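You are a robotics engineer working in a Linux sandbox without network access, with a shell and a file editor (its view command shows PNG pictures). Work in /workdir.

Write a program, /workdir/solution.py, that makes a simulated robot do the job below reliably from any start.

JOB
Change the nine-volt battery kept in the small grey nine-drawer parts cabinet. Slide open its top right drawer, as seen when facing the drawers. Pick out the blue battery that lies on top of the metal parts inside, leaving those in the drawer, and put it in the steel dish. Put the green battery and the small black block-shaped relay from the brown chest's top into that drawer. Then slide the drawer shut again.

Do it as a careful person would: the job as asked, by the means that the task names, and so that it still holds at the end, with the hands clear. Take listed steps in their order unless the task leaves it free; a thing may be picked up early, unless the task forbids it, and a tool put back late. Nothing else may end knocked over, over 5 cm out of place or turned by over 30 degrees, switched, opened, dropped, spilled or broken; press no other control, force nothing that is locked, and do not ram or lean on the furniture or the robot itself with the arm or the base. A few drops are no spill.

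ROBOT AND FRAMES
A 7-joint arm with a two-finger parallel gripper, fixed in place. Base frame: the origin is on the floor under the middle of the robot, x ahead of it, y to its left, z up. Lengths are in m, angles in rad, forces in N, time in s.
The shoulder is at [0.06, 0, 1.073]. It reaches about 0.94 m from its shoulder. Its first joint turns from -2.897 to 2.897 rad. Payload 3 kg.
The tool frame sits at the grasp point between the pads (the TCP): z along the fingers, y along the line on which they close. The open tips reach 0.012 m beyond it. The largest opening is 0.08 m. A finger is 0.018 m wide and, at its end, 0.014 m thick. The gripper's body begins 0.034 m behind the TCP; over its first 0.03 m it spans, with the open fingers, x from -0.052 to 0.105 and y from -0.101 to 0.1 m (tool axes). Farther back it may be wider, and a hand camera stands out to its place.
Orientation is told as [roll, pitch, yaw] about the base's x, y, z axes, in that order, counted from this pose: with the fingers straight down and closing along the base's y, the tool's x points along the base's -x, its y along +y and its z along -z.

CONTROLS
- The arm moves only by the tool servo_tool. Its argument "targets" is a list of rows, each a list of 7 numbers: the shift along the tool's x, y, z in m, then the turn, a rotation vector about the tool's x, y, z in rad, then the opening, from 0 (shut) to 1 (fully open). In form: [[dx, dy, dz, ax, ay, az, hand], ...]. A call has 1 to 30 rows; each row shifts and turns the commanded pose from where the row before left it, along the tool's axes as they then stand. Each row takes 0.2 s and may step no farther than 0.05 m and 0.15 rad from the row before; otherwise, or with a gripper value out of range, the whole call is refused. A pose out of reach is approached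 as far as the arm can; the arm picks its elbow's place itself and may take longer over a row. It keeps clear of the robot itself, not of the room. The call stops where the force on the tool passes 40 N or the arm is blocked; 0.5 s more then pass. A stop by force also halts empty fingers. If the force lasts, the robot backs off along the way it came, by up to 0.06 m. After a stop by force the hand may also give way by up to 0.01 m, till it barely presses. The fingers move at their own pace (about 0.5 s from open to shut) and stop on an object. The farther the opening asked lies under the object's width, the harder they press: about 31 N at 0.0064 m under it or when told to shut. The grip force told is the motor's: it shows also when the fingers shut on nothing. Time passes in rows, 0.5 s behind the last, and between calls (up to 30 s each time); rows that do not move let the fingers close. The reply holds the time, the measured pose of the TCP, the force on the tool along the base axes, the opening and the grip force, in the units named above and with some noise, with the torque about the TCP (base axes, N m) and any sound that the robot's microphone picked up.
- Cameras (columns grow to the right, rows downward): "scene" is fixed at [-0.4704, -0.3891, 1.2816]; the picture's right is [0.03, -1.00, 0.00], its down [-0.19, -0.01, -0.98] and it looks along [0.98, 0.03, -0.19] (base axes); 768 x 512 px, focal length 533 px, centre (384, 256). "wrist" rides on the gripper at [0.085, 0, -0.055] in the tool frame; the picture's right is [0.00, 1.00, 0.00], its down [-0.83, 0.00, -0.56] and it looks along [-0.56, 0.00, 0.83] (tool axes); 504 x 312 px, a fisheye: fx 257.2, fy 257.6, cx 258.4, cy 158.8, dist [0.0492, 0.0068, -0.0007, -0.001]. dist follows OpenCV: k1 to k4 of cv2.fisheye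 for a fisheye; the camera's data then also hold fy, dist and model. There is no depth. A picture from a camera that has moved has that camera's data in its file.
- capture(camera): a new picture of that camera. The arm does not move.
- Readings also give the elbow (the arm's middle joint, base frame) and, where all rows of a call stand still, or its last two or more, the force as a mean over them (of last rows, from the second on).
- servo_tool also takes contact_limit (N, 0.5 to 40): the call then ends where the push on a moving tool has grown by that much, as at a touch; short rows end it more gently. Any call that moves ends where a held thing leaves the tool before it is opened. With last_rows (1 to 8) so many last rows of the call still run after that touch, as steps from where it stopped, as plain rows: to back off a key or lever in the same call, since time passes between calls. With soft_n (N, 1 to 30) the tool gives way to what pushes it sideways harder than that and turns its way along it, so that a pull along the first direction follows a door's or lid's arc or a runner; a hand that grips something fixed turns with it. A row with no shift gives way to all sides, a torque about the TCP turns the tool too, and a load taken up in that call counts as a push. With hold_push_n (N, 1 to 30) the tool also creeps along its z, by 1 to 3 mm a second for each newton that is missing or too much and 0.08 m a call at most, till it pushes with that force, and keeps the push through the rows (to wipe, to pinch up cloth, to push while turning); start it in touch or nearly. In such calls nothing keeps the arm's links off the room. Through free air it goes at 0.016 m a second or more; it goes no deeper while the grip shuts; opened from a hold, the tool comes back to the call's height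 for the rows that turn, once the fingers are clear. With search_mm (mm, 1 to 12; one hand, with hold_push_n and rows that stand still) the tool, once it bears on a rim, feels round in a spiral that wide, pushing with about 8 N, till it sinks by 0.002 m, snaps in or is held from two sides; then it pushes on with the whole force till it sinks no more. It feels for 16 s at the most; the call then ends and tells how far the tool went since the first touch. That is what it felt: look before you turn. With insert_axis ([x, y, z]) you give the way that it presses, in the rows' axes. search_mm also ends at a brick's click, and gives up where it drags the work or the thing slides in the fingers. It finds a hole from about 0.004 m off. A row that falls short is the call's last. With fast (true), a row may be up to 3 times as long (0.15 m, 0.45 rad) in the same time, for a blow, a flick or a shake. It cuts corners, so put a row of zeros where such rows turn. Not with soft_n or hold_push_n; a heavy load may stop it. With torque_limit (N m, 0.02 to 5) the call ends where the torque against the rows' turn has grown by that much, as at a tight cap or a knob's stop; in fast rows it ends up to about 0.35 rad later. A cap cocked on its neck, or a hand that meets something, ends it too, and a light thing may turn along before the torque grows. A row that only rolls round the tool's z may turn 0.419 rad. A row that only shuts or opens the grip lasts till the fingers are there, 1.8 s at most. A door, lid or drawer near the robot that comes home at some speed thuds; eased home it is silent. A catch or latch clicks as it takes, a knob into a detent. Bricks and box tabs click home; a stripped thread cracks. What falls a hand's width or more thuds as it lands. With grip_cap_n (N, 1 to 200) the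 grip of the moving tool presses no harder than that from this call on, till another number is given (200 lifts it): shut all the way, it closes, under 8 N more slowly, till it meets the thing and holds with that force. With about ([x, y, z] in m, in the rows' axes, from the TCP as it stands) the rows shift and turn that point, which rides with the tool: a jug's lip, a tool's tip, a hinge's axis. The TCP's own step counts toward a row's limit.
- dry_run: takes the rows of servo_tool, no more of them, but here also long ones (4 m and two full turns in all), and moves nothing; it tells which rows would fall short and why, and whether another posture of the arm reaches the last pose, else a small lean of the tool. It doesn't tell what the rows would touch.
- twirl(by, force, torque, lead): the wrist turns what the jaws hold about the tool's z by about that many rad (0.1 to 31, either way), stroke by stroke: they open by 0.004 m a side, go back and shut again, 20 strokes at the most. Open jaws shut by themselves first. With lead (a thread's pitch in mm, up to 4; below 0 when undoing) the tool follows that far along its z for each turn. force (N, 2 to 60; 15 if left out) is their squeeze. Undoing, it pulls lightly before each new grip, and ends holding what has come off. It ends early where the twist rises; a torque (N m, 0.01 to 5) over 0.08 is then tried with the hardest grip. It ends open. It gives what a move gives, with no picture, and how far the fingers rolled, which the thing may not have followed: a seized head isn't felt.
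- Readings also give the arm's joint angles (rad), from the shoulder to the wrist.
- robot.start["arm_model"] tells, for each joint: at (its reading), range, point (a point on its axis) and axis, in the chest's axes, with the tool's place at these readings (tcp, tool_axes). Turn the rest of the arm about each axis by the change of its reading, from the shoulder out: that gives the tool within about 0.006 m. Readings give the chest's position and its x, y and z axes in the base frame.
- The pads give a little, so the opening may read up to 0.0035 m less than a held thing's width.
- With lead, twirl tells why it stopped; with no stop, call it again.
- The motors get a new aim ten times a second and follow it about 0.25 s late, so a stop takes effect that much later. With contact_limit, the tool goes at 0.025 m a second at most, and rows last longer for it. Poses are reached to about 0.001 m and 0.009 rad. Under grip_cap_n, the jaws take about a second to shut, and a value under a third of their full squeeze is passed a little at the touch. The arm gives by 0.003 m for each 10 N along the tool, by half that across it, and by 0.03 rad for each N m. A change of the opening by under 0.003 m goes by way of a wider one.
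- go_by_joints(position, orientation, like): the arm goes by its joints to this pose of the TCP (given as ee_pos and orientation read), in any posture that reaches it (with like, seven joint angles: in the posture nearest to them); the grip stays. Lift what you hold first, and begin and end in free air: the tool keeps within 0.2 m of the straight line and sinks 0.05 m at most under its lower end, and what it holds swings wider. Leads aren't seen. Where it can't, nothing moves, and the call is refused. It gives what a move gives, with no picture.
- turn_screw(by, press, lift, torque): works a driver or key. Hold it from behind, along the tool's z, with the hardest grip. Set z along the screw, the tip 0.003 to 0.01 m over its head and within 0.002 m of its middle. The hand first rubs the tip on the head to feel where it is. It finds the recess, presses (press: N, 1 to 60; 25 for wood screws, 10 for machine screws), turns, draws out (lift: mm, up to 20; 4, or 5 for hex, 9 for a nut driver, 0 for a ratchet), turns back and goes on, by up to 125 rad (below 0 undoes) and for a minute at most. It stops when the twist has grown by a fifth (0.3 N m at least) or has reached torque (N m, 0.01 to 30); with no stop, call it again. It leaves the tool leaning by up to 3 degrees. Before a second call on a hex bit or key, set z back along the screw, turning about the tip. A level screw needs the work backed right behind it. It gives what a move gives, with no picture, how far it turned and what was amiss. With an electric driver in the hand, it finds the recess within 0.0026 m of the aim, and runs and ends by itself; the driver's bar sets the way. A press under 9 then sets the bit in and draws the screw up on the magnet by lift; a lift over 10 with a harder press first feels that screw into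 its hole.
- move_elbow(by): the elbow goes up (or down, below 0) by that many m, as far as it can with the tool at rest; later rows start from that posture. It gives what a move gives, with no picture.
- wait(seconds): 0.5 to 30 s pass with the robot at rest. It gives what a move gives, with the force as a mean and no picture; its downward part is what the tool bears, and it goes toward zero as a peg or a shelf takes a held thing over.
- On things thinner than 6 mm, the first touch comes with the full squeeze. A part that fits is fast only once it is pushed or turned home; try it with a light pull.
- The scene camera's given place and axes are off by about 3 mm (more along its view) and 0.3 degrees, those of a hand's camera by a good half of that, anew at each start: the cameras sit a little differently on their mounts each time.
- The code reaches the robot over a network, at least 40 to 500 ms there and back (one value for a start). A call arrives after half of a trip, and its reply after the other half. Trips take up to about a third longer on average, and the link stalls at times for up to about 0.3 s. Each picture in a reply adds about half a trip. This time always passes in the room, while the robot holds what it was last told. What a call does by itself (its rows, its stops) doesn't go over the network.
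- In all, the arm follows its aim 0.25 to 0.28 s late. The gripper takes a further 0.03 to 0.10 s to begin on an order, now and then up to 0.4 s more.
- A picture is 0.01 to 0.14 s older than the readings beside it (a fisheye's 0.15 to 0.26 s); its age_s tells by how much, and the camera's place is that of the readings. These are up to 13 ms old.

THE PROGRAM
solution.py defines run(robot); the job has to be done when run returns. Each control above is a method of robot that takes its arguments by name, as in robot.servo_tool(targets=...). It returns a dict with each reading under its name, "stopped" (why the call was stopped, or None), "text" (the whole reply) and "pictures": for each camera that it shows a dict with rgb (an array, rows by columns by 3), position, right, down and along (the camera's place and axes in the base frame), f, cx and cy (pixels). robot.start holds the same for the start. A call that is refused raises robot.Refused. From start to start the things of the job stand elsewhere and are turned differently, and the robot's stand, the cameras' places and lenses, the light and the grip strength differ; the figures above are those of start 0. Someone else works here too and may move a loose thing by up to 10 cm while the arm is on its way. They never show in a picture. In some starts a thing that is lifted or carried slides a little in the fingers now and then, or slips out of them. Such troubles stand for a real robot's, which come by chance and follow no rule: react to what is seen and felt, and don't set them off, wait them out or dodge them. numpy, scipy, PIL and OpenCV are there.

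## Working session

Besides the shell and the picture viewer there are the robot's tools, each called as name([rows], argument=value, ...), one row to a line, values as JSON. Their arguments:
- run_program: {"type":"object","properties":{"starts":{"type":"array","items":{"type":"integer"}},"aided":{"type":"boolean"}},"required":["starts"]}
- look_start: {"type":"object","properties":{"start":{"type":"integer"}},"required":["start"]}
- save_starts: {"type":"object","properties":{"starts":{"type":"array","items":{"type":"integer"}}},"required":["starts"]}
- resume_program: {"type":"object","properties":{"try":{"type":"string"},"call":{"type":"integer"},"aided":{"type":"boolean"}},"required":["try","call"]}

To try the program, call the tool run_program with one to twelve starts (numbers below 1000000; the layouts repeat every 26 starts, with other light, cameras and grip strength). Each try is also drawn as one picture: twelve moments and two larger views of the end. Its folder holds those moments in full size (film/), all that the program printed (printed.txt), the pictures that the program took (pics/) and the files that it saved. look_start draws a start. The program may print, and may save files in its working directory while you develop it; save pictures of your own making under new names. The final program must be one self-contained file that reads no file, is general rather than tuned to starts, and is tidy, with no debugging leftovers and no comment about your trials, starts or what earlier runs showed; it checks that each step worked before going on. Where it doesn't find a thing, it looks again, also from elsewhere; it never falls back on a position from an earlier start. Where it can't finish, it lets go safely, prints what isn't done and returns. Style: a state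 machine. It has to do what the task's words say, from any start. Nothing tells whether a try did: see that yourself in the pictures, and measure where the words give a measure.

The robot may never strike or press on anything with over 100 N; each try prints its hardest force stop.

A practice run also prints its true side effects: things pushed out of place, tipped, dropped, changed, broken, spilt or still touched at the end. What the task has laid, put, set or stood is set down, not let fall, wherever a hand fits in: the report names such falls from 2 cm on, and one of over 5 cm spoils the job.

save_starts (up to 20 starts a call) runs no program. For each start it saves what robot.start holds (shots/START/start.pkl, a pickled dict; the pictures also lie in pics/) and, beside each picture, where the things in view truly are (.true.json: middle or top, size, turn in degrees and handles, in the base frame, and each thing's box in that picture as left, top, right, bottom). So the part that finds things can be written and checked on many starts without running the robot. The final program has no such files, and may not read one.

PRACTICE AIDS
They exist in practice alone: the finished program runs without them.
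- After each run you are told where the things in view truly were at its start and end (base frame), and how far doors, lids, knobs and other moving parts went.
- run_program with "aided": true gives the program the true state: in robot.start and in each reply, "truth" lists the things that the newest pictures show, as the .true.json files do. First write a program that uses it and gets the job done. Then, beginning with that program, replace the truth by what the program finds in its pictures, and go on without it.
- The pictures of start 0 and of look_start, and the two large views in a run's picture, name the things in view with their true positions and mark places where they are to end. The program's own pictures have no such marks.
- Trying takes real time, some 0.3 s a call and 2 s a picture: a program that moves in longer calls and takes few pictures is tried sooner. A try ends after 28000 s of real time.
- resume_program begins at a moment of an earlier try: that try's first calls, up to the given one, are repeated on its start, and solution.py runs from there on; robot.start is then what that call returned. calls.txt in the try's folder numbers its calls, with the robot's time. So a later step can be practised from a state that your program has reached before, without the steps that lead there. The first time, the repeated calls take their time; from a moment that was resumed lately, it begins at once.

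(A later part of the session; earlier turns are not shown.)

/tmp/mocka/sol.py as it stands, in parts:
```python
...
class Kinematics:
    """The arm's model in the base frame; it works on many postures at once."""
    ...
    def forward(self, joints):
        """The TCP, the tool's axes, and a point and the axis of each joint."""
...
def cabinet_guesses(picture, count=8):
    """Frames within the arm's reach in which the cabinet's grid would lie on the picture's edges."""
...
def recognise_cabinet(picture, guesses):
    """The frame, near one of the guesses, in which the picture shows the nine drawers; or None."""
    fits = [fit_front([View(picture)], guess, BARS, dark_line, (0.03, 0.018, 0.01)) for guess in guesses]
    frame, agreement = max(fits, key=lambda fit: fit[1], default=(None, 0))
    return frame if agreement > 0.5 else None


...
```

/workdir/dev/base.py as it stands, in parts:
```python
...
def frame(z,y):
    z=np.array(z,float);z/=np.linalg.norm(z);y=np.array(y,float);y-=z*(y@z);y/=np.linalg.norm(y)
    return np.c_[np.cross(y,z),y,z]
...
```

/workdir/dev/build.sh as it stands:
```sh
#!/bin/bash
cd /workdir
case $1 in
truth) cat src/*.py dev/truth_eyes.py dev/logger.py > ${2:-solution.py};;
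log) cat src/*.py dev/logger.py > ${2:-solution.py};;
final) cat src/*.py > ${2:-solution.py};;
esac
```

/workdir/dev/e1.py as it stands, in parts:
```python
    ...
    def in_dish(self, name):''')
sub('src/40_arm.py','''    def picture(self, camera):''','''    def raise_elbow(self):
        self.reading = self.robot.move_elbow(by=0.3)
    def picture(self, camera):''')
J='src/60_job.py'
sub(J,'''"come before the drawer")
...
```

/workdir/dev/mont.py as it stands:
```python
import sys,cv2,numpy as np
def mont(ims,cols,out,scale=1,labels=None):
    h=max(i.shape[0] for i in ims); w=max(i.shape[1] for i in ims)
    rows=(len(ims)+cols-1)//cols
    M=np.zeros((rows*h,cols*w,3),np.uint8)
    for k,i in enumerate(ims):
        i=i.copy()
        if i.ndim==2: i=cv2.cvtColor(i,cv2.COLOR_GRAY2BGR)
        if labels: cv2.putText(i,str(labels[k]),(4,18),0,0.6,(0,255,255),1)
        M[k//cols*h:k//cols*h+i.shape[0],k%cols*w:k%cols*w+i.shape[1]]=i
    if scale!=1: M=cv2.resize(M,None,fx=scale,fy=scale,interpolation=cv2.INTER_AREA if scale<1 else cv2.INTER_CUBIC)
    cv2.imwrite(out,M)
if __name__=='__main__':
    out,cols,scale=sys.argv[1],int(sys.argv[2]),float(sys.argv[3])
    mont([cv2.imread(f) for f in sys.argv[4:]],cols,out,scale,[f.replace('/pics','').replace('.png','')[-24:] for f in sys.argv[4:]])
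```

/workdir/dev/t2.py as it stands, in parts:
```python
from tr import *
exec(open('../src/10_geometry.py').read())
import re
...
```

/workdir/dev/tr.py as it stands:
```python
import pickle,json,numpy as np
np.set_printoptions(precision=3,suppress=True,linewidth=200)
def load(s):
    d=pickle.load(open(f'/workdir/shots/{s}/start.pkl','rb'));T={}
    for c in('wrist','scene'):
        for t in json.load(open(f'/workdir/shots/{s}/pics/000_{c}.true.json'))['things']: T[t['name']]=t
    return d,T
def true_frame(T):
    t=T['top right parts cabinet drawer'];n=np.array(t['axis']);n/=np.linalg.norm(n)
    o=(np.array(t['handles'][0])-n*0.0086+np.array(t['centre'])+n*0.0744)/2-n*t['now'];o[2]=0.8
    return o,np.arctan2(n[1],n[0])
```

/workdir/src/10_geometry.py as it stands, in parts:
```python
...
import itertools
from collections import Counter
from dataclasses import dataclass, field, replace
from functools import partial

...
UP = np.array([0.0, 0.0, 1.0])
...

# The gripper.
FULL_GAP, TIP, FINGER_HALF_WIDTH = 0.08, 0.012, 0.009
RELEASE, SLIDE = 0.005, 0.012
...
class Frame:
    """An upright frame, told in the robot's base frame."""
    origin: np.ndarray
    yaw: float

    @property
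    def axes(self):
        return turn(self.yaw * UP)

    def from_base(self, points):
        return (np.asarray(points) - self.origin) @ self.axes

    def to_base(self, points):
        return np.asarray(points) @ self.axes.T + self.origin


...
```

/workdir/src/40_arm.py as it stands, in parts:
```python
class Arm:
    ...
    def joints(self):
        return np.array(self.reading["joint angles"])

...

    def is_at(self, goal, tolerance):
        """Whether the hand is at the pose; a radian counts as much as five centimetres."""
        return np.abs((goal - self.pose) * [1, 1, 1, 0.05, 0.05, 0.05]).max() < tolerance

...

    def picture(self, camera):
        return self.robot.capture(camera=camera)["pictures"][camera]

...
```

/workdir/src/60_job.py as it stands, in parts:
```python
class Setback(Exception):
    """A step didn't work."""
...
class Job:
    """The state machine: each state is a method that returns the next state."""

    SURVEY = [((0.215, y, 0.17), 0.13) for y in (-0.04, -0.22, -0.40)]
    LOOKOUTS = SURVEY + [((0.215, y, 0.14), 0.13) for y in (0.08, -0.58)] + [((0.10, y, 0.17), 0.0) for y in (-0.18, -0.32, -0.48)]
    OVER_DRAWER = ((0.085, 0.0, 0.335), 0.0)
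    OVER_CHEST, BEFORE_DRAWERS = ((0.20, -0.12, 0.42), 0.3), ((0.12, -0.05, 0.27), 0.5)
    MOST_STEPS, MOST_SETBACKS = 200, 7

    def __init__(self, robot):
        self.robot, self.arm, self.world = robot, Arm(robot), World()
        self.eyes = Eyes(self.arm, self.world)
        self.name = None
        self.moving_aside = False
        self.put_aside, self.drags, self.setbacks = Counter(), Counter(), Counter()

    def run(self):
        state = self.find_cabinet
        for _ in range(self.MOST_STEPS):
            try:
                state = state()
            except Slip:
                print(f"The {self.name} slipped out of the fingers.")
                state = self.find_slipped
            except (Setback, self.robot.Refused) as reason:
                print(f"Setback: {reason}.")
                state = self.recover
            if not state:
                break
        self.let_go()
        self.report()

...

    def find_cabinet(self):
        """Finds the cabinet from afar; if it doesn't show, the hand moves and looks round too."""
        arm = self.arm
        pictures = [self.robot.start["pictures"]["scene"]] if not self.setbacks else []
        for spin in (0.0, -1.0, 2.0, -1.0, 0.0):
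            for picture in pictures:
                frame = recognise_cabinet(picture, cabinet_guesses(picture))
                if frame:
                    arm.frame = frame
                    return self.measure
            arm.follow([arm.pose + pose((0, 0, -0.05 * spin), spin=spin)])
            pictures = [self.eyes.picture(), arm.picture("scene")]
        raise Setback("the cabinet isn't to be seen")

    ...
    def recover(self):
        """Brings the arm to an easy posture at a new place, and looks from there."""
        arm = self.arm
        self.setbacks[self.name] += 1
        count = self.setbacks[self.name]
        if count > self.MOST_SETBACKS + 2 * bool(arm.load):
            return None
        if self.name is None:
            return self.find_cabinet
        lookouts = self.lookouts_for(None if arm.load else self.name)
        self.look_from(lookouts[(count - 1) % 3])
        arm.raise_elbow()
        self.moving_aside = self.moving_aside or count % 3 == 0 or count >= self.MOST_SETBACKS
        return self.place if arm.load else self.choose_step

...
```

View /workdir/runs/017_start58/film.png

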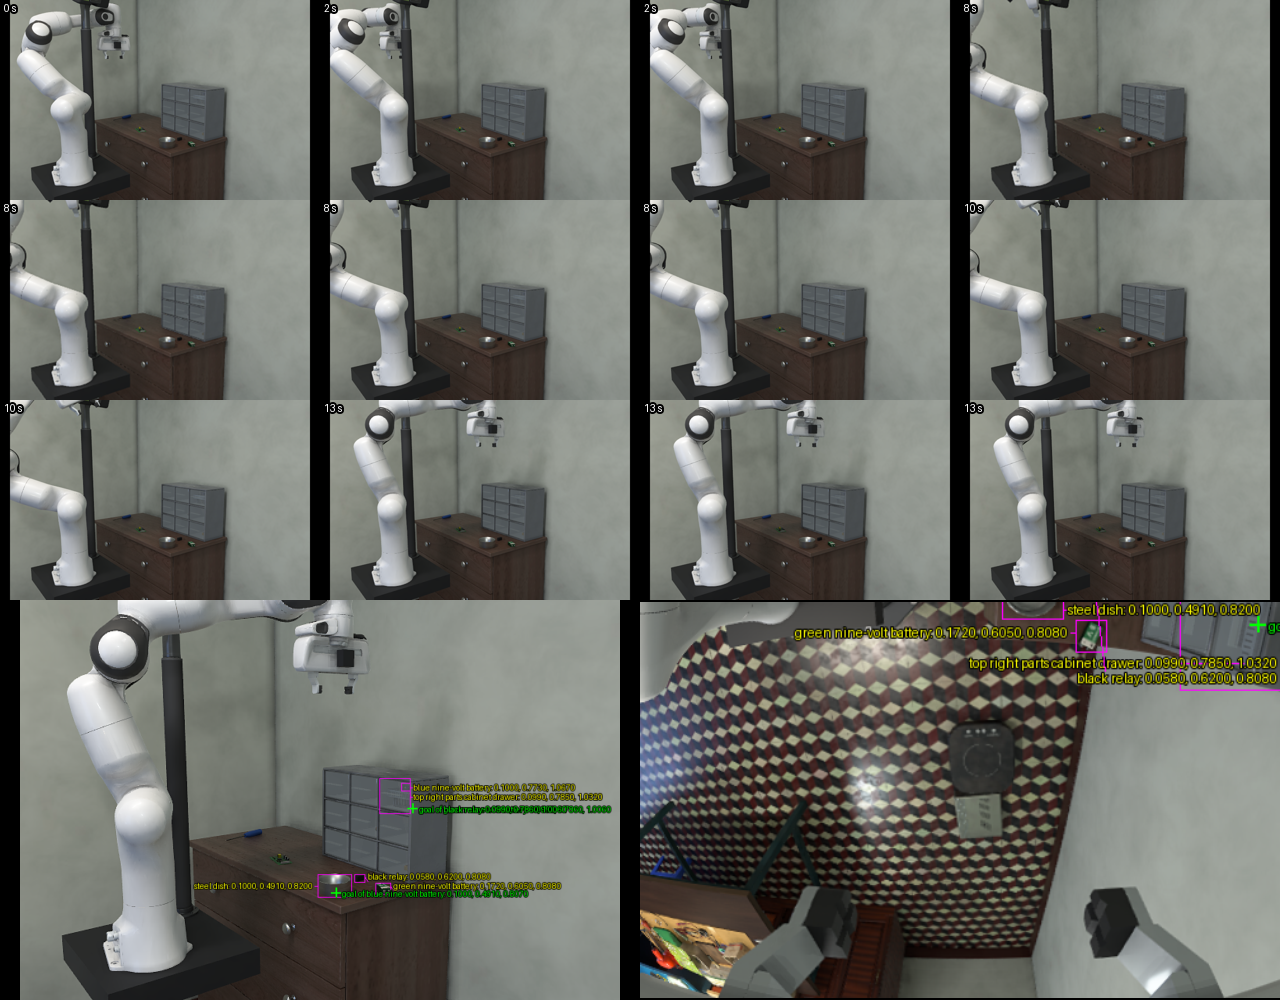

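```bash
cd /workdir/dev && cat > mast4.py <<'E'
from lib import *
np.set_printoptions(precision=2,suppress=True,linewidth=200)
M=np.array([-.163,.165]);out=[]
for s in sorted(int(x) for x in os.listdir('/workdir/shots')):
    d=pickle.load(open(f'/workdir/shots/{s}/start.pkl','rb'));K=Kinematics(d);_,_,P,A=K.forward(K.rest[None])
    w=P[0,5,:2];u=A[0,4,:2];u=u/np.linalg.norm(u);m=M-w
    out.append((round(u[0]*m[1]-u[1]*m[0],3),round(-u@m,2),s,K.rest))
for o in sorted([o for o in out if o[1]<.45],key=lambda o:o[0])[:14]: print(*o)
E
python3 mast4.py
```

```text
-0.276 0.44 123 [-2.12 -0.06 -0.06  1.46 -0.    1.74 -2.18]
-0.265 0.34 201 [-2.08 -0.4  -0.07  1.81 -0.03  1.73 -2.15]
-0.263 0.4 175 [-1.91 -0.24 -0.08  1.49 -0.02  1.89 -2.  ]
-0.261 0.34 25 [-2.07 -0.35 -0.11  1.71 -0.04  1.78 -2.18]
-0.247 0.42 155 [-1.77 -0.4  -0.07  1.78 -0.03  1.76 -1.85]
-0.023 0.1 58 [ 0.83 -0.75  0.9   1.85  0.57  1.78  1.7 ]
-0.021 0.11 122 [ 0.83 -0.75  0.89  1.85  0.57  1.77  1.7 ]
0.02 0.12 240 [ 0.74 -0.77  0.82  1.92  0.55  1.77  1.52]
0.036 0.12 344 [ 0.99 -0.58  0.78  1.89  0.4   1.68  1.73]
0.085 0.29 147 [-0.02 -0.35  1.59  1.45  0.35  1.67  1.61]
0.088 0.28 157 [ 0.1  -0.33  1.5   1.5   0.33  1.66  1.62]
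0.126 0.25 200 [ 2.05  0.11 -0.02  1.39  0.    1.64  2.03]
0.145 0.26 304 [ 2.13  0.09 -0.2   1.43  0.02  1.63  1.92]
0.149 0.11 136 [ 1.85 -0.39  0.06  1.94  0.02  1.59  1.9 ]
```

```bash
cd /workdir && python3 - <<'E'
def sub(p,a,b):
    s=open(p).read();assert s.count(a)==1,(p,a);open(p,'w').write(s.replace(a,b))
sub('src/10_geometry.py','''# The gripper.
''','''# The robot; its mast's place is told in the base frame.
MAST = np.array([-0.163, 0.165, 0.0])
''')
sub('src/10_geometry.py','''from collections import Counter
''','''from collections import Counter
from contextlib import suppress
''')
sub('src/40_arm.py','''    def is_at(self''','''    @property
    def mast_room(self):
        """How far before the mast the forearm's axis passes; below zero if it passes behind it."""
        _, _, points, axes = self.kinematics.forward(self.joints[None])
        wrist, left = points[0, 5], np.cross(UP, axes[0, 4])
        return (MAST - wrist) @ left / np.linalg.norm(left) if wrist[0] < 0 < wrist[1] else np.inf

    def is_at(self''')
sub('src/40_arm.py','''    def picture(self''','''    def take_posture(self, joints):
        (tcp,), (axes,), _, _ = self.kinematics.forward(np.array([joints], float))
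        orientation = Rotation.from_matrix(axes * [-1, 1, -1]).as_euler("xyz")
        self.reading = self.robot.go_by_joints(position=tcp.tolist(), orientation=orientation.tolist(),
                                               like=list(map(float, joints)))

    def picture(self''')
sub('src/60_job.py','''    MOST_STEPS, MOST''','''    FOLDED = [(heading, -1.2, 0, 1.85, 0, 2.0, 1.2) for heading in (2.3, 1.2)]
    UNFOLDED = (1.2, -0.35, 0, 1.75, 0, 1.74, 1.2)
    MOST_STEPS, MOST''')
sub('src/60_job.py','''        state = self.find_cabinet
''','''        state = self.clear_mast
''')
sub('src/60_job.py','''    def find_cabinet(self):''','''    def clear_mast(self):
        """An arm that lies against the robot's mast comes away; from behind it, it gets past folded up."""
        arm = self.arm
        if arm.mast_room < 0.11:
            detour = [arm.joints + (0.5, 0, 0, 0, 0, 0, 0), *self.FOLDED] if arm.mast_room < 0.06 else []
            for posture in [*detour, self.UNFOLDED]:
                with suppress(self.robot.Refused):
                    arm.take_posture(posture)
        if arm.mast_room < 0.06:
            raise Setback("the arm is caught behind the mast")
        return self.find_cabinet

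    def find_cabinet(self):''')
sub('src/60_job.py','''        if self.name is None:
            return self.find_cabinet''','''        if self.name is None:
            return self.clear_mast''')
E
dev/build.sh log; cd dev; cat > cabtest.py <<'E'
from lib import *
S=sorted(int(x) for x in os.listdir('/workdir/shots'));S=[s for s in S if s>=int(sys.argv[2])][int(sys.argv[1])::2]
for s in S:
    p=pickle.load(open(f'/workdir/shots/{s}/start.pkl','rb'))['pictures']['scene'];F=Frame(*true_frame(load(s%26)[1]))
    f=recognise_cabinet(p,cabinet_guesses(p))
    if not f: print(s,'NONE',np.round(p['position'],2));continue
    e=F.from_base(f.to_base((0,-.13,0)))-(0,-.13,0);y=np.degrees((f.yaw-F.yaw+np.pi)%(2*np.pi)-np.pi)
    if np.linalg.norm(e)>.02 or abs(y)>3: print(s,e.round(3),round(y))
print(len(S))
E
(python3 cabtest.py 0 26 & python3 cabtest.py 1 26; wait) | head -30
```

```text
116 [-0.019 -0.023  0.   ] 1
120 [-0.033 -0.004  0.   ] 3
161 [-0.019  0.011  0.   ] -2
173 NONE [0.47 0.03 1.7 ]
31
58 [-0.02  -0.023  0.   ] 1
107 [-0.03  -0.015  0.   ] 1
117 [0.014 0.03  0.   ] 0
125 [-0.02  -0.006  0.   ] 0
188 [-0.025 -0.011  0.   ] 1
370 [-0.021 -0.004  0.   ] 1
31
```

run_program(starts=[58,240,344,147,200,123], aided=true)

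```text
start 58: the program ran to its end; ended at 256 s after 116 calls; force stops 0; side effects: none; picture: runs/018_start58/film.png
truly, at the start (base frame, m): top right parts cabinet drawer middle [0.099, 0.785, 1.032], slid to 0.0 (shut 0.0, open 0.125); blue nine-volt battery middle [0.1, 0.773, 1.067], turned -90.0 degrees; steel dish middle [0.1, 0.491, 0.82], turned 28.0 degrees; green nine-volt battery middle [0.172, 0.605, 0.808], turned -20.0 degrees; black relay middle [0.058, 0.62, 0.808], turned 92.0 degrees
truly, at the end (base frame, m): top right parts cabinet drawer middle [0.099, 0.785, 1.032], slid to -0.0 (shut 0.0, open 0.125); blue nine-volt battery middle [0.1, 0.486, 0.812], turned -89.0 degrees; steel dish middle [0.1, 0.491, 0.82], turned 28.0 degrees; black relay middle [0.11, 0.75, 1.066], turned 90.0 degrees; middle right parts cabinet drawer middle [0.099, 0.785, 0.935], slid to 0.0 (shut 0.0, open 0.125); finned heat sink middle [0.1, 0.792, 1.021], turned -90.0 degrees; middle middle parts cabinet drawer middle [-0.03, 0.785, 0.935], slid to 0.0 (shut 0.0, open 0.125); aluminium power unit middle [0.1, 0.792, 1.047], turned 0.0 degrees; top middle parts cabinet drawer middle [-0.03, 0.785, 1.032], slid to 0.0 (shut 0.0, open 0.125); green ring choke middle [-0.03, 0.786, 0.915], turned -70.0 degrees; bottom right parts cabinet drawer middle [0.099, 0.785, 0.838], slid to 0.0 (shut 0.0, open 0.125); yellow film capacitor middle [0.099, 0.787, 0.819], turned -80.0 degrees; bottom middle parts cabinet drawer middle [-0.03, 0.785, 0.838], slid to 0.0 (shut 0.0, open 0.125); middle left parts cabinet drawer middle [-0.159, 0.785, 0.935], slid to 0.0 (shut 0.0, open 0.125); small green circuit board middle [-0.26, 0.56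, 0.806], turned -15.0 degrees; top left parts cabinet drawer middle [-0.159, 0.785, 1.032], slid to 0.0 (shut 0.0, open 0.125)
truly, parts that move: top right parts cabinet drawer slides from 0 (shut) to 125 (open) mm: 0 at the start, 0 to 124.1 on the way, -0 at the end; top middle parts cabinet drawer slides from 0 (shut) to 125 (open) mm: 0 at the start, 0 to 0 on the way, 0 at the end; top left parts cabinet drawer slides from 0 (shut) to 125 (open) mm: 0 at the start, 0 to 0 on the way, 0 at the end; middle middle parts cabinet drawer slides from 0 (shut) to 125 (open) mm: 0 at the start, 0 to 0 on the way, 0 at the end; middle left parts cabinet drawer slides from 0 (shut) to 125 (open) mm: 0 at the start, 0 to 0 on the way, 0 at the end; middle right parts cabinet drawer slides from 0 (shut) to 125 (open) mm: 0 at the start, 0 to 0 on the way, 0 at the end; bottom right parts cabinet drawer slides from 0 (shut) to 125 (open) mm: 0 at the start, 0 to 0 on the way, 0 at the end; bottom middle parts cabinet drawer slides from 0 (shut) to 125 (open) mm: 0 at the start, 0 to 0 on the way, 0 at the end
Done.

start 240: the program ran to its end; ended at 268 s after 117 calls; force stops 0; side effects: none; picture: runs/018_start240/film.png
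truly, at the start (base frame, m): top right parts cabinet drawer middle [0.099, 0.785, 1.032], slid to 0.0 (shut 0.0, open 0.125); blue nine-volt battery middle [0.1, 0.773, 1.067], turned -90.0 degrees; steel dish middle [0.1, 0.491, 0.82], turned 28.0 degrees; green nine-volt battery middle [0.172, 0.605, 0.808], turned -20.0 degrees; black relay middle [0.058, 0.62, 0.808], turned 92.0 degrees
truly, at the end (base frame, m): top right parts cabinet drawer middle [0.099, 0.785, 1.032], slid to -0.0 (shut 0.0, open 0.125); blue nine-volt battery middle [0.098, 0.487, 0.812], turned -91.0 degrees; steel dish middle [0.1, 0.491, 0.82], turned 28.0 degrees; black relay middle [0.108, 0.75, 1.066], turned 90.0 degrees; middle right parts cabinet drawer middle [0.099, 0.785, 0.935], slid to 0.0 (shut 0.0, open 0.125); middle middle parts cabinet drawer middle [-0.03, 0.785, 0.935], slid to 0.0 (shut 0.0, open 0.125); finned heat sink middle [0.1, 0.792, 1.021], turned -90.0 degrees; green ring choke middle [-0.03, 0.787, 0.915], turned -70.0 degrees; top middle parts cabinet drawer middle [-0.03, 0.785, 1.032], slid to 0.0 (shut 0.0, open 0.125); aluminium power unit middle [0.1, 0.792, 1.047], turned 0.0 degrees; bottom right parts cabinet drawer middle [0.099, 0.785, 0.838], slid to 0.0 (shut 0.0, open 0.125); bottom middle parts cabinet drawer middle [-0.03, 0.785, 0.838], slid to 0.0 (shut 0.0, open 0.125); yellow film capacitor middle [0.099, 0.786, 0.819], turned -80.0 degrees; small green circuit board middle [-0.26, 0.56, 0.806], turned -15.0 degrees; middle left parts cabinet drawer middle [-0.159, 0.785, 0.935], slid to 0.0 (shut 0.0, open 0.125); top left parts cabinet drawer middle [-0.159, 0.785, 1.032], slid to 0.0 (shut 0.0, open 0.125)
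truly, parts that move: top right parts cabinet drawer slides from 0 (shut) to 125 (open) mm: 0 at the start, 0 to 123.5 on the way, -0 at the end; top middle parts cabinet drawer slides from 0 (shut) to 125 (open) mm: 0 at the start, 0 to 0 on the way, 0 at the end; top left parts cabinet drawer slides from 0 (shut) to 125 (open) mm: 0 at the start, 0 to 0 on the way, 0 at the end; middle middle parts cabinet drawer slides from 0 (shut) to 125 (open) mm: 0 at the start, 0 to 0 on the way, 0 at the end; middle right parts cabinet drawer slides from 0 (shut) to 125 (open) mm: 0 at the start, 0 to 0 on the way, 0 at the end; middle left parts cabinet drawer slides from 0 (shut) to 125 (open) mm: 0 at the start, 0 to 0 on the way, 0 at the end; bottom right parts cabinet drawer slides from 0 (shut) to 125 (open) mm: 0 at the start, 0 to 0 on the way, 0 at the end; bottom middle parts cabinet drawer slides from 0 (shut) to 125 (open) mm: 0 at the start, 0 to 0 on the way, 0 at the end
Done.

start 344: the program ran to its end; ended at 252 s after 116 calls; force stops 0; side effects: none; picture: runs/018_start344/film.png
truly, at the start (base frame, m): top right parts cabinet drawer middle [0.099, 0.785, 1.032], slid to 0.0 (shut 0.0, open 0.125); blue nine-volt battery middle [0.1, 0.773, 1.067], turned -90.0 degrees; steel dish middle [0.1, 0.491, 0.82], turned 28.0 degrees; green nine-volt battery middle [0.172, 0.605, 0.808], turned -20.0 degrees; black relay middle [0.058, 0.62, 0.808], turned 92.0 degrees
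truly, at the end (base frame, m): top right parts cabinet drawer middle [0.099, 0.785, 1.032], slid to -0.0 (shut 0.0, open 0.125); blue nine-volt battery middle [0.1, 0.487, 0.812], turned -91.0 degrees; steel dish middle [0.1, 0.491, 0.82], turned 28.0 degrees; black relay middle [0.106, 0.75, 1.066], turned 90.0 degrees; middle right parts cabinet drawer middle [0.099, 0.785, 0.935], slid to 0.0 (shut 0.0, open 0.125); finned heat sink middle [0.1, 0.792, 1.021], turned -90.0 degrees; middle middle parts cabinet drawer middle [-0.03, 0.785, 0.935], slid to 0.0 (shut 0.0, open 0.125); green ring choke middle [-0.03, 0.787, 0.915], turned -70.0 degrees; top middle parts cabinet drawer middle [-0.03, 0.785, 1.032], slid to 0.0 (shut 0.0, open 0.125); aluminium power unit middle [0.1, 0.792, 1.047], turned 0.0 degrees; bottom right parts cabinet drawer middle [0.099, 0.785, 0.838], slid to 0.0 (shut 0.0, open 0.125); bottom middle parts cabinet drawer middle [-0.03, 0.785, 0.838], slid to 0.0 (shut 0.0, open 0.125); yellow film capacitor middle [0.099, 0.786, 0.819], turned -80.0 degrees; small green circuit board middle [-0.26, 0.56, 0.806], turned -15.0 degrees; middle left parts cabinet drawer middle [-0.159, 0.785, 0.935], slid to 0.0 (shut 0.0, open 0.125); top left parts cabinet drawer middle [-0.159, 0.785, 1.032], slid to 0.0 (shut 0.0, open 0.125)
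truly, parts that move: top right parts cabinet drawer slides from 0 (shut) to 125 (open) mm: 0 at the start, 0 to 124 on the way, -0 at the end; top middle parts cabinet drawer slides from 0 (shut) to 125 (open) mm: 0 at the start, 0 to 0 on the way, 0 at the end; top left parts cabinet drawer slides from 0 (shut) to 125 (open) mm: 0 at the start, 0 to 0 on the way, 0 at the end; middle middle parts cabinet drawer slides from 0 (shut) to 125 (open) mm: 0 at the start, 0 to 0 on the way, 0 at the end; middle right parts cabinet drawer slides from 0 (shut) to 125 (open) mm: 0 at the start, 0 to 0 on the way, 0 at the end; middle left parts cabinet drawer slides from 0 (shut) to 125 (open) mm: 0 at the start, 0 to 0 on the way, 0 at the end; bottom right parts cabinet drawer slides from 0 (shut) to 125 (open) mm: 0 at the start, 0 to 0 on the way, 0 at the end; bottom middle parts cabinet drawer slides from 0 (shut) to 125 (open) mm: 0 at the start, 0 to 0 on the way, 0 at the end
Done.

start 147: the program ran to its end; ended at 233 s after 116 calls; force stops 0; side effects: none; picture: runs/018_start147/film.png
truly, at the start (base frame, m): top right parts cabinet drawer middle [0.342, 0.555, 1.032], slid to 0.0004 (shut 0.0, open 0.125); blue nine-volt battery middle [0.34, 0.552, 1.067], turned -135.0 degrees; steel dish middle [0.047, 0.418, 0.82], turned -67.0 degrees; green nine-volt battery middle [0.222, 0.468, 0.808], turned -1.0 degrees; top right parts cabinet drawer inside top [0.343, 0.556, 1.006], turned -45.0 degrees; black relay middle [0.179, 0.318, 0.808], turned -56.0 degrees; top left parts cabinet drawer middle [0.159, 0.739, 1.032], slid to 0.0 (shut 0.0, open 0.125); blue electrolytic capacitor middle [0.16, 0.74, 1.019], turned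 -105.0 degrees; top middle parts cabinet drawer middle [0.251, 0.647, 1.032], slid to 0.0 (shut 0.0, open 0.125)
truly, at the end (base frame, m): top right parts cabinet drawer middle [0.342, 0.556, 1.032], slid to -0.0 (shut 0.0, open 0.125); blue nine-volt battery middle [0.047, 0.413, 0.812], turned -135.0 degrees; steel dish middle [0.048, 0.416, 0.82], turned -66.0 degrees; green nine-volt battery middle [0.346, 0.57, 1.067], turned -135.0 degrees; black relay middle [0.322, 0.523, 1.066], turned -46.0 degrees; middle right parts cabinet drawer middle [0.342, 0.556, 0.935], slid to 0.0 (shut 0.0, open 0.125); middle middle parts cabinet drawer middle [0.251, 0.647, 0.935], slid to 0.0 (shut 0.0, open 0.125); top middle parts cabinet drawer middle [0.251, 0.647, 1.032], slid to 0.0 (shut 0.0, open 0.125); aluminium power unit middle [0.349, 0.561, 1.047], turned -45.0 degrees; green ring choke middle [0.252, 0.648, 0.915], turned -115.0 degrees; finned heat sink middle [0.354, 0.566, 1.021], turned -135.0 degrees; bottom right parts cabinet drawer middle [0.342, 0.556, 0.838], slid to 0.0 (shut 0.0, open 0.125); yellow film capacitor middle [0.343, 0.557, 0.819], turned -125.0 degrees; bottom middle parts cabinet drawer middle [0.251, 0.647, 0.838], slid to 0.0 (shut 0.0, open 0.125); middle left parts cabinet drawer middle [0.159, 0.739, 0.935], slid to 0.0 (shut 0.0, open 0.125); blue electrolytic capacitor middle [0.16, 0.74, 1.019], turned -105.0 degrees
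truly, parts that move: top right parts cabinet drawer slides from 0 (shut) to 125 (open) mm: 0.4 at the start, -0 to 122.1 on the way, -0 at the end; top left parts cabinet drawer slides from 0 (shut) to 125 (open) mm: 0 at the start, 0 to 0 on the way, 0 at the end; top middle parts cabinet drawer slides from 0 (shut) to 125 (open) mm: 0 at the start, 0 to 0 on the way, 0 at the end; middle middle parts cabinet drawer slides from 0 (shut) to 125 (open) mm: 0 at the start, 0 to 0 on the way, 0 at the end; middle right parts cabinet drawer slides from 0 (shut) to 125 (open) mm: 0 at the start, 0 to 0 on the way, 0 at the end; middle left parts cabinet drawer slides from 0 (shut) to 125 (open) mm: 0 at the start, 0 to 0 on the way, 0 at the end; bottom right parts cabinet drawer slides from 0 (shut) to 125 (open) mm: 0 at the start, 0 to 0 on the way, 0 at the end; bottom middle parts cabinet drawer slides from 0 (shut) to 125 (open) mm: 0 at the start, 0 to 0 on the way, 0 at the end
Setback: the fingers didn't get hold of the green battery.
The green battery slipped out of the fingers.
Done.

start 200: the program ran to its end; ended at 195 s after 89 calls; force stops 0; side effects: none; picture: runs/018_start200/film.png
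truly, at the start (base frame, m): top right parts cabinet drawer middle [0.199, 0.785, 1.032], slid to 0.0 (shut 0.0, open 0.125); blue nine-volt battery middle [0.2, 0.766, 1.067], turned -90.0 degrees; steel dish middle [0.009, 0.645, 0.82], turned 89.0 degrees; green nine-volt battery middle [0.051, 0.536, 0.808], turned -65.0 degrees; top right parts cabinet drawer inside top [0.199, 0.786, 1.006], turned 0.0 degrees; black relay middle [0.163, 0.589, 0.808], turned -76.0 degrees; top left parts cabinet drawer middle [-0.059, 0.785, 1.032], slid to 0.0 (shut 0.0, open 0.125); blue electrolytic capacitor middle [-0.059, 0.787, 1.019], turned -60.0 degrees; top middle parts cabinet drawer middle [0.07, 0.785, 1.032], slid to 0.0 (shut 0.0, open 0.125)
truly, at the end (base frame, m): top right parts cabinet drawer middle [0.199, 0.785, 1.032], slid to -0.0 (shut 0.0, open 0.125); blue nine-volt battery middle [0.009, 0.641, 0.812], turned -90.0 degrees; steel dish middle [0.009, 0.645, 0.82], turned 89.0 degrees; green nine-volt battery middle [0.194, 0.795, 1.067], turned -90.0 degrees; black relay middle [0.21, 0.75, 1.066], turned -90.0 degrees; middle middle parts cabinet drawer middle [0.07, 0.785, 0.935], slid to 0.0 (shut 0.0, open 0.125); green ring choke middle [0.07, 0.786, 0.915], turned -70.0 degrees; top middle parts cabinet drawer middle [0.07, 0.785, 1.032], slid to 0.0 (shut 0.0, open 0.125); middle left parts cabinet drawer middle [-0.059, 0.785, 0.935], slid to 0.0 (shut 0.0, open 0.125); bottom middle parts cabinet drawer middle [0.07, 0.785, 0.838], slid to 0.0 (shut 0.0, open 0.125); bottom left parts cabinet drawer middle [-0.059, 0.785, 0.838], slid to 0.0 (shut 0.0, open 0.125); black electrolytic capacitor middle [-0.059, 0.787, 0.827], turned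 -90.0 degrees; small green circuit board middle [-0.16, 0.56, 0.806], turned -15.0 degrees; middle right parts cabinet drawer middle [0.199, 0.785, 0.935], slid to 0.0 (shut 0.0, open 0.125); finned heat sink middle [0.2, 0.785, 1.021], turned -90.0 degrees; aluminium power unit middle [0.2, 0.785, 1.047], turned 0.0 degrees
truly, parts that move: top right parts cabinet drawer slides from 0 (shut) to 125 (open) mm: 0 at the start, 0 to 123.9 on the way, -0 at the end; top left parts cabinet drawer slides from 0 (shut) to 125 (open) mm: 0 at the start, 0 to 0 on the way, 0 at the end; top middle parts cabinet drawer slides from 0 (shut) to 125 (open) mm: 0 at the start, 0 to 0 on the way, 0 at the end; middle middle parts cabinet drawer slides from 0 (shut) to 125 (open) mm: 0 at the start, 0 to 0 on the way, 0 at the end; middle right parts cabinet drawer slides from 0 (shut) to 125 (open) mm: 0 at the start, 0 to 0 on the way, 0 at the end; middle left parts cabinet drawer slides from 0 (shut) to 125 (open) mm: 0 at the start, 0 to 0 on the way, 0 at the end; bottom right parts cabinet drawer slides from 0 (shut) to 125 (open) mm: 0 at the start, 0 to 0 on the way, 0 at the end; bottom middle parts cabinet drawer slides from 0 (shut) to 125 (open) mm: 0 at the start, 0 to 0 on the way, 0 at the end
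The relay slipped out of the fingers.
Done.

start 123: the program ran to its end; ended at 287 s after 116 calls; force stops 0; side effects: none; picture: runs/018_start123/film.png
truly, at the start (base frame, m): top right parts cabinet drawer middle [0.151, -0.835, 1.032], slid to 0.0 (shut 0.0, open 0.125); steel dish middle [0.379, -0.674, 0.82], turned -171.0 degrees; green nine-volt battery middle [0.271, -0.666, 0.808], turned 20.0 degrees; black relay middle [0.085, -0.533, 0.808], turned -5.0 degrees
truly, at the end (base frame, m): top right parts cabinet drawer middle [0.151, -0.835, 1.032], slid to -0.0 (shut 0.0, open 0.125); blue nine-volt battery middle [0.379, -0.67, 0.812], turned 90.0 degrees; steel dish middle [0.379, -0.674, 0.82], turned -171.0 degrees; middle middle parts cabinet drawer middle [0.28, -0.835, 0.935], slid to 0.0 (shut 0.0, open 0.125); green ring choke middle [0.28, -0.836, 0.915], turned 110.0 degrees; top middle parts cabinet drawer middle [0.28, -0.835, 1.032], slid to 0.0 (shut 0.0, open 0.125); middle left parts cabinet drawer middle [0.409, -0.835, 0.935], slid to 0.0 (shut 0.0, open 0.125); top left parts cabinet drawer middle [0.409, -0.835, 1.032], slid to 0.0 (shut 0.0, open 0.125); bottom middle parts cabinet drawer middle [0.28, -0.835, 0.838], slid to 0.0 (shut 0.0, open 0.125); bottom left parts cabinet drawer middle [0.409, -0.835, 0.838], slid to 0.0 (shut 0.0, open 0.125); black electrolytic capacitor middle [0.409, -0.836, 0.827], turned 90.0 degrees; small green circuit board middle [0.51, -0.61, 0.806], turned 165.0 degrees; middle right parts cabinet drawer middle [0.151, -0.835, 0.935], slid to 0.0 (shut 0.0, open 0.125); finned heat sink middle [0.15, -0.835, 1.021], turned 90.0 degrees; aluminium power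 unit middle [0.15, -0.835, 1.047], turned 180.0 degrees; bottom right parts cabinet drawer middle [0.151, -0.835, 0.838], slid to 0.0 (shut 0.0, open 0.125)
truly, parts that move: top right parts cabinet drawer slides from 0 (shut) to 125 (open) mm: 0 at the start, 0 to 124.8 on the way, -0 at the end; top middle parts cabinet drawer slides from 0 (shut) to 125 (open) mm: 0 at the start, 0 to 0 on the way, 0 at the end; top left parts cabinet drawer slides from 0 (shut) to 125 (open) mm: 0 at the start, 0 to 0 on the way, 0 at the end; middle middle parts cabinet drawer slides from 0 (shut) to 125 (open) mm: 0 at the start, 0 to 0 on the way, 0 at the end; middle right parts cabinet drawer slides from 0 (shut) to 125 (open) mm: 0 at the start, 0 to 0 on the way, 0 at the end; middle left parts cabinet drawer slides from 0 (shut) to 125 (open) mm: 0 at the start, 0 to 0 on the way, 0 at the end; bottom right parts cabinet drawer slides from 0 (shut) to 125 (open) mm: 0 at the start, 0 to 0 on the way, 0 at the end; bottom middle parts cabinet drawer slides from 0 (shut) to 125 (open) mm: 0 at the start, 0 to 0 on the way, 0 at the end
The relay slipped out of the fingers.
The relay slipped out of the fingers.
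Done.
```

```bash
cd /workdir && for s in 58 240 344 147; do grep " 0r posi" runs/018_start$s/log.txt | sed -E 's/positio=.*like=\[[^]]*\]//' | cut -c1-220; echo; done; n=$(grep -n "== recover" runs/018_start147/log.txt | head -1 | cut -d: -f1); sed -n $((n-14)),$((n+50))p runs/018_start147/log.txt | sed -E 's/circu\[[^]]*\][0-9-]*\/h5//I; s/ q \[[^]]*\]//' | cut -c1-170
```

```text
  1 t1.6 0r  [ 0.3462 -0.1798  0.4784] [-0.   0.   0.5] F [0.0, 0.2, 0.4] gap 0.0799 q [ 1.3 -0.8  0.9  1.9  0.6  1.8  1.7] 
  2 t5.2 0r  [-0.0088 -0.0572  0.6786] [-0.36 -0.33  1.1 ] F [-0.2, 0.6, -0.1] gap 0.0799 q [ 1.  -1.1 -0.1  1.8  0.5  2.3  0.3] 
  3 t7.2 0r  [-0.0876 -0.0716  0.6789] [-0.46  0.18 -0.  ] F [-0.3, 0.3, 0.0] gap 0.0799 q [ 1.1 -1.2 -0.   1.8  0.   2.   1.2] 
  4 t9.7 0r  [-0.2128 -0.3929  0.5372] [-0.  0. -0.] F [-0.8, -0.1, -0.5] gap 0.0799 q [ 1.1 -0.4  0.   1.8  0.   1.7  1.2] 

  1 t1.6 0r  [ 0.2885 -0.2357  0.4794] [-0.   0.   0.5] F [-0.4, 0.2, -0.1] gap 0.0799 q [ 1.2 -0.8  0.8  1.9  0.6  1.8  1.5] 
  2 t5.0 0r  [-0.0085 -0.0576  0.6793] [-0.37 -0.33  1.1 ] F [0.2, -0.4, 0.0] gap 0.0799 q [ 1.  -1.1 -0.1  1.8  0.5  2.3  0.3] 
  3 t7.1 0r  [-0.0881 -0.0718  0.6793] [-0.46  0.18  0.  ] F [-0.3, -0.1, -0.2] gap 0.0799 q [ 1.1 -1.2 -0.   1.8  0.   2.   1.1] 
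  4 t9.4 0r  [-0.2132 -0.3933  0.5374] [-0.  0. -0.] F [0.0, -0.4, -0.1] gap 0.0799 q [ 1.1 -0.4  0.   1.8  0.   1.7  1.2] 

  1 t1.6 0r  [ 0.3149 -0.2261  0.4799] [-0.   0.   0.5] F [1.4, 0.4, -0.2] gap 0.0801 q [ 1.5 -0.6  0.8  1.9  0.4  1.7  1.7] 
  2 t6.5 0r  [-0.0077 -0.0579  0.6794] [-0.37 -0.33  1.1 ] F [0.2, 0.1, 0.9] gap 0.0801 q [ 0.2 -1.  -0.1  1.7  0.7  2.7 -0.4] 
  3 t9.3 0r  [-0.0875 -0.0718  0.6789] [-0.46  0.18 -0.  ] F [0.0, -0.6, 0.4] gap 0.0801 q [ 1.1 -1.2 -0.   1.9  0.   2.   1.1] 
  4 t11.5 0r  [-0.2133 -0.3933  0.5378] [-0.  0. -0.] F [0.2, 0.9, -0.1] gap 0.0801 q [ 1.1 -0.4  0.   1.8  0.   1.7  1.2] 

  1 t3.3 0r  [-0.2128 -0.3935  0.5383] [-0.  0.  0.] F [0.1, -0.2, -0.4] gap 0.08 q [ 1.1 -0.4  0.   1.7  0.   1.7  1.2] 

     seen GREEN[ 0.073 -0.025  0.008]134/h17 RELAY[0.209 0.053 0.008]79/h16  DISH [ 0.231 -0.112] clutter [] dr 0.0000
  10 t17.7 7r [ 0.2126 -0.401   0.1726] [ 0.    0.13 -0.  ] F [0.3, 0.3, -0.7] gap 0.08 
  11 capture wrist #4
     seen GREEN[ 0.073 -0.025  0.008]134/h17 relay[0.209 0.053 0.008]79/h16  dish [ 0.231 -0.112] clutter [[0.08, -0.71]] dr 0.0000
== pick green battery  drawer 0.0000
  12 t21.7 14r [ 0.097  -0.0111  0.0686] [-0.21  0.29  0.59] F [-0.9, -0.2, 0.0] gap 0.0703 
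  13 capture wrist #5
     seen GREEN[ 0.073 -0.025  0.008]133/h17 relay[0.209 0.053 0.008]79/h16  dish [ 0.231 -0.112] clutter [[0.08, -0.71]] dr 0.0000
  14 t23.2 2r [ 0.0897 -0.0131  0.0723] [-0.19  0.29  0.59] F [-1.8, -0.7, 0.7] gap 0.0703 
  15 t27.6 19r contact=3 [ 0.0722 -0.0235  0.0225] [-0.19  0.29  0.58] F [-0.7, 0.3, -0.1] gap 0.0703 
  16 t29.7 8r contact=3 [ 0.0735 -0.0237  0.0161] [-0.19  0.29  0.58] F [0.1, 0.3, -0.1] gap 0.0703 
  17 t31.2 1r [ 0.0736 -0.0237  0.0161] [-0.19  0.29  0.58] F [0.4, -0.2, -0.1] gap 0.05 mean force: [-0.05, 0.05, -0.05]
  18 t32.2 1r [ 0.0736 -0.0237  0.0161] [-0.19  0.29  0.58] F [-0.6, 0.4, 0.3] gap 0.0698 mean force: [-0.01, 0.24, -0.09]
  19 t33.7 5r [ 0.0894 -0.0118  0.0717] [-0.19  0.29  0.59] F [0.6, -0.8, 0.4] gap 0.0698 
== recover green battery  drawer 0.0000
  20 t35.9 8r [ 0.1763 -0.0399  0.1696] [ 0.    0.13 -0.  ] F [0.0, -0.8, -0.5] gap 0.0799 
  21 capture wrist #6
     seen RELAY[0.21  0.052 0.008]81/h16  GREEN[ 0.073 -0.025  0.008]133/h17 DISH [ 0.232 -0.112] clutter [[0.08, -0.71]] dr 0.0000
  22 t37.7 0r by=0.3 [ 0.1764 -0.0398  0.1698] [ 0.    0.13 -0.  ] F [0.0, 0.5, -0.3] gap 0.0799 out of reach, approached as far as the arm can: row 1
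== pick green battery  drawer 0.0000
  23 t40.1 8r [ 0.0917 -0.0159  0.0726] [-0.19  0.29  0.58] F [-1.0, -0.7, 1.1] gap 0.0699 
  24 capture wrist #7
     seen relay[0.21  0.052 0.008]81/h16  GREEN[ 0.074 -0.025  0.008]133/h17 dish [ 0.232 -0.112] clutter [[0.08, -0.71]] dr 0.0000
  25 t41.5 2r [ 0.09   -0.0146  0.0719] [-0.19  0.29  0.58] F [-0.2, 0.2, -0.3] gap 0.0699 
  26 t45.9 19r contact=3 [ 0.0733 -0.0244  0.0211] [-0.19  0.29  0.58] F [0.1, -0.6, -0.4] gap 0.0699 
  27 t47.9 7r contact=3 [ 0.0742 -0.026   0.0166] [-0.2   0.29  0.58] F [-0.8, 0.2, 0.4] gap 0.0699 
  28 t49.3 1r [ 0.0741 -0.0259  0.0162] [-0.2   0.29  0.58] F [-0.6, 0.4, 0.1] gap 0.0494 mean force: [-0.02, 0.08, 0.05]
  29 t51.3 5r [ 0.0919 -0.0146  0.0709] [-0.19  0.29  0.58] F [-0.3, 0.0, 0.5] gap 0.0001 stopped in row 5: the held thing left the tool; the commanded pose is now the me
== find_slipped green battery  drawer 0.0000
  30 t52.0 1r [ 0.0919 -0.0146  0.0708] [-0.19  0.29  0.58] F [0.2, -0.4, -0.2] gap 0.0001 mean force: [-0.28, -0.18, 0.3]
  31 capture wrist #8
     seen relay[0.21  0.052 0.008]81/h16  GREEN[ 0.08  -0.023  0.008]123/h17 dish [ 0.232 -0.112] clutter [[0.08, -0.71]] dr 0.0000
== pick green battery  drawer 0.0000
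  32 t53.8 3r [ 0.0899 -0.0184  0.0755] [-0.1   0.14  0.57] F [-0.2, 0.0, 0.3] gap 0.0657 
  33 capture wrist #9
     seen relay[0.21  0.052 0.008]81/h16  GREEN[ 0.08  -0.023  0.008]123/h17 dish [ 0.232 -0.112] clutter [[0.08, -0.71]] dr 0.0000
  34 t55.2 2r [ 0.0883 -0.0175  0.0734] [-0.09  0.15  0.57] F [-0.7, 0.0, -0.5] gap 0.0657 
  35 t59.6 19r contact=3 [ 0.0806 -0.0223  0.0196] [-0.09  0.15  0.57] F [0.0, 0.4, 1.4] gap 0.0657 
  36 t61.4 6r contact=3 [ 0.0799 -0.0235  0.0161] [-0.09  0.15  0.57] F [0.5, 0.5, 0.5] gap 0.0657 
  37 t62.8 1r [ 0.0801 -0.0235  0.016 ] [-0.09  0.15  0.57] F [0.1, -0.1, 0.2] gap 0.0469 mean force: [0.03, -0.09, 0.15]
  38 t64.4 5r [ 0.0886 -0.0153  0.0741] [-0.1   0.15  0.58] F [0.2, 0.1, -0.3] gap 0.0469 
== place green battery aside drawer 0.0000
  39 t66.9 9r [ 0.1501 -0.203   0.0734] [-0.    0.17  0.  ] F [-0.1, 0.5, -0.6] gap 0.0469 
  40 capture wrist #10
     seen relay[0.21  0.052 0.008]81/h16  DISH [ 0.232 -0.112] clutter [[0.08, -0.71]] dr 0.0000
  41 t68.4 2r [ 0.1494 -0.1998  0.073 ] [ 0.01  0.18 -0.01] F [-0.6, 0.7, -0.5] gap 0.0469 
  42 t72.2 16r contact=2.5 [ 0.1439 -0.1989  0.0303] [-0.    0.17  0.  ] F [0.1, 0.0, 0.4] gap 0.0469 
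  43 t76.2 25r contact=2.5 [ 0.1402 -0.199   0.0162] [-0.    0.17  0.  ] F [-0.2, -0.6, 0.0] gap 0.0469 stopped in row 18: the force on the tool changed by as much as was
  44 t77.2 1r [ 0.1402 -0.199   0.0162] [-0.    0.17  0.  ] F [0.0, -1.1, 0.2] gap 0.0619 mean force: [-0.08, 0.0, 0.26]
  45 t79.2 7r [ 0.1518 -0.2004  0.073 ] [0.   0.18 0.  ] F [0.6, 0.2, 0.3] gap 0.0619 
== check green battery aside drawer 0.0000
  46 capture wrist #11
     seen relay[0.21  0.052 0.008]81/h16  GREEN[ 0.141 -0.201  0.008]90/h17 DISH [ 0.231 -0.111] clutter [[0.08, -0.71]] dr 0.0000
== open_drawer relay aside drawer 0.0000
  47 t82.3 10r [0.0938 0.0035 0.2907] [-0.01  0.3  -0.  ] F [-0.4, -0.5, 0.7] gap 0.0799 
  48 t83.1 0r by=0.3 [0.0937 0.0033 0.2906] [-0.01  0.3  -0.  ] F [-0.4, 0.7, -0.2] gap 0.0799 out of reach, approached as far as the arm can: row 1
  49 t87.7 19r [ 0.0395 -0.0159  0.2496] [0.9  1.29 0.96] F [0.5, -0.7, -0.7] gap 0.0223 
  50 t89.8 8r contact=3 [ 0.0215 -0.0158  0.2503] [0.91 1.28 0.96] F [1.0, 0.0, 0.7] gap 0.0223 
  51 t92.5 28r contact=3 [ 0.0148 -0.0153  0.2501] [0.91 1.28 0.96] F [-0.4, -0.3, -0.2] gap 0.0223 stopped in row 10: the force on the tool changed by as much as was ask
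  52 t93.4 2r [ 0.0162 -0.0152  0.2512] [0.91 1.28 0.96] F [0.0, -0.1, -0.2] gap 0.0223 
  53 t94.4 1r [ 0.0162 -0.0152  0.2512] [0.91 1.28 0.95] F [-0.5, -0.1, 0.9] gap 0.0028 mean force: [-0.12, 0.03, 0.25]
  54 t100.2 26r contact=12 [ 0.1383 -0.0152  0.2511] [0.91 1.28 0.95] F [1.2, -0.4, 4.2] gap 0.0028 
  55 t101.5 1r [ 0.1385 -0.0152  0.251 ] [0.91 1.28 0.95] F [-0.1, 0.1, 0.9] gap 0.0218 mean force: [0.04, 0.13, 0.55]
  56 t102.7 3r [ 0.1609 -0.0157  0.2501] [0.91 1.28 0.95] F [-1.0, 1.2, 0.8] gap 0.0218 
  57 t109.0 26r [0.0856 0.0004 0.3333] [0.   0.   0.01] F [-0.5, 0.5, 0.9] gap 0.08 
```

```bash
cd /workdir && for f in runs/0*/log.txt; do grep -B3 "== find_slipped" $f | grep -E " t[0-9]|find_sl" | sed -E 's/ q \[[^]]*\]//; s/F \[[^]]*\]//; s/mean force.*//; s/: the held.*//; s/ drawer.*//' | awk -v f=${f:5:12} '{print f,$0}' | cut -c1-130; done | head -60
```

```text
008_start1/l   56 t113.0 5r [0.137  0.0057 0.0715] [-0.04  0.35  0.12]  gap 0.0134 stops so far: 1, the hardest at 40 N
008_start1/l   57 t115.2 20r [ 0.2103 -0.0041  0.1246] [-0.04  0.35  0.11]  gap 0.0 stops so far: 1, the hardest at 40 N | stopped
008_start1/l == find_slipped relay 
008_start17/   41 t91.8 6r [0.0493 0.0017 0.3301] [ 0.  0. -0.]  gap 0.0252 
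008_start17/   42 t95.4 26r [ 0.1449 -0.1799  0.3295] [ 0.  0. -0.]  gap 0.0 heard: thud | stopped in row 10
008_start17/ == find_slipped blue battery 
010_start36/   40 t74.8 6r [0.0608 0.0041 0.3307] [ 0.02  0.17 -0.11]  gap 0.0255 
010_start36/   41 t80.0 25r [ 0.1489 -0.1901  0.204 ] [ 0.    0.17 -0.04]  gap 0.0002 heard: thud | stopped in row 17
010_start36/ == find_slipped blue battery 
010_start36/   64 t125.9 8r contact=3 [ 0.1811 -0.1125  0.0124] [-0.    0.    2.33]  gap 0.0464 
010_start36/   65 t127.4 1r [ 0.1811 -0.1126  0.0125] [-0.    0.    2.33]  gap 0.0253 
010_start36/   66 t129.9 6r [ 0.1821 -0.112   0.0723] [ 0.   -0.    2.33]  gap 0.0 stopped in row 6
010_start36/ == find_slipped green battery 
010_start36/   92 t180.8 6r [0.2121 0.0755 0.0722] [-0.   -0.    0.82]  gap 0.0131 
010_start36/   93 t183.8 26r [ 0.209  -0.0003  0.1039] [ 0.  0. -0.]  gap 0.0002 stopped in row 11
010_start36/ == find_slipped relay 
010_start41/   53 t112.9 3r [ 0.0358 -0.0073  0.3313] [ 0.   -0.   -0.01]  gap 0.0292 
010_start41/   54 t114.4 3r [0.085  0.0008 0.3325] [-0.    0.   -0.01]  gap 0.0 stopped in row 3
010_start41/ == find_slipped green battery 
012_start57/   62 t137.6 6r [ 0.2204 -0.2388  0.073 ] [ 0.01 -0.    1.58]  gap 0.0253 
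012_start57/   63 t140.8 30r [ 0.1347 -0.2033  0.0738] [-0.    0.    0.37]  gap 0.0 stopped in row 12
012_start57/ == find_slipped green battery 
012_start61/   45 t97.3 6r [ 0.125  -0.1243  0.0742] [-0.   -0.   -1.11]  gap 0.0254 
012_start61/   46 t101.5 25r [ 0.1529 -0.1916  0.3324] [-0.    0.   -1.11]  gap 0.0001 stopped in row 16
012_start61/ == find_slipped green battery 
012_start61/   55 t117.5 5r [ 0.1506 -0.1935  0.0733] [ 0.   -0.   -1.46]  gap 0.0252 
012_start61/   56 t124.8 30r [ 0.0452 -0.0329  0.3289] [ 0. -0.  0.]  gap 0.0003 heard: thud | stopped in row 30
012_start61/ == find_slipped green battery 
018_start123   79 t193.8 5r [0.2273 0.0741 0.0742] [-0.18  0.02  1.49]  gap 0.0132 
018_start123   80 t200.4 30r [0.21   0.     0.3094] [0.   0.18 0.  ]  gap 0.0 heard: thud | stopped in row 27
018_start123 == find_slipped relay 
018_start123   89 t218.5 6r [ 0.2115 -0.0013  0.0729] [ 0. -0.  0.]  gap 0.0133 
018_start123   90 t221.9 19r [0.2093 0.0025 0.2796] [0. 0. 0.]  gap 0.0 heard: thud | stopped in row 12
018_start123 == find_slipped relay 
018_start147   27 t47.9 7r contact=3 [ 0.0742 -0.026   0.0166] [-0.2   0.29  0.58]  gap 0.0699 
018_start147   28 t49.3 1r [ 0.0741 -0.0259  0.0162] [-0.2   0.29  0.58]  gap 0.0494 
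018_start147   29 t51.3 5r [ 0.0919 -0.0146  0.0709] [-0.19  0.29  0.58]  gap 0.0001 stopped in row 5
018_start147 == find_slipped green battery 
018_start200   62 t135.1 5r [ 0.1474 -0.032   0.0725] [-0.09  0.34  0.25]  gap 0.0134 
018_start200   63 t138.2 20r [ 0.2117 -0.0004  0.2117] [-0.04  0.36  0.14]  gap 0.0001 heard: thud | stopped in row 11
018_start200 == find_slipped relay 
```

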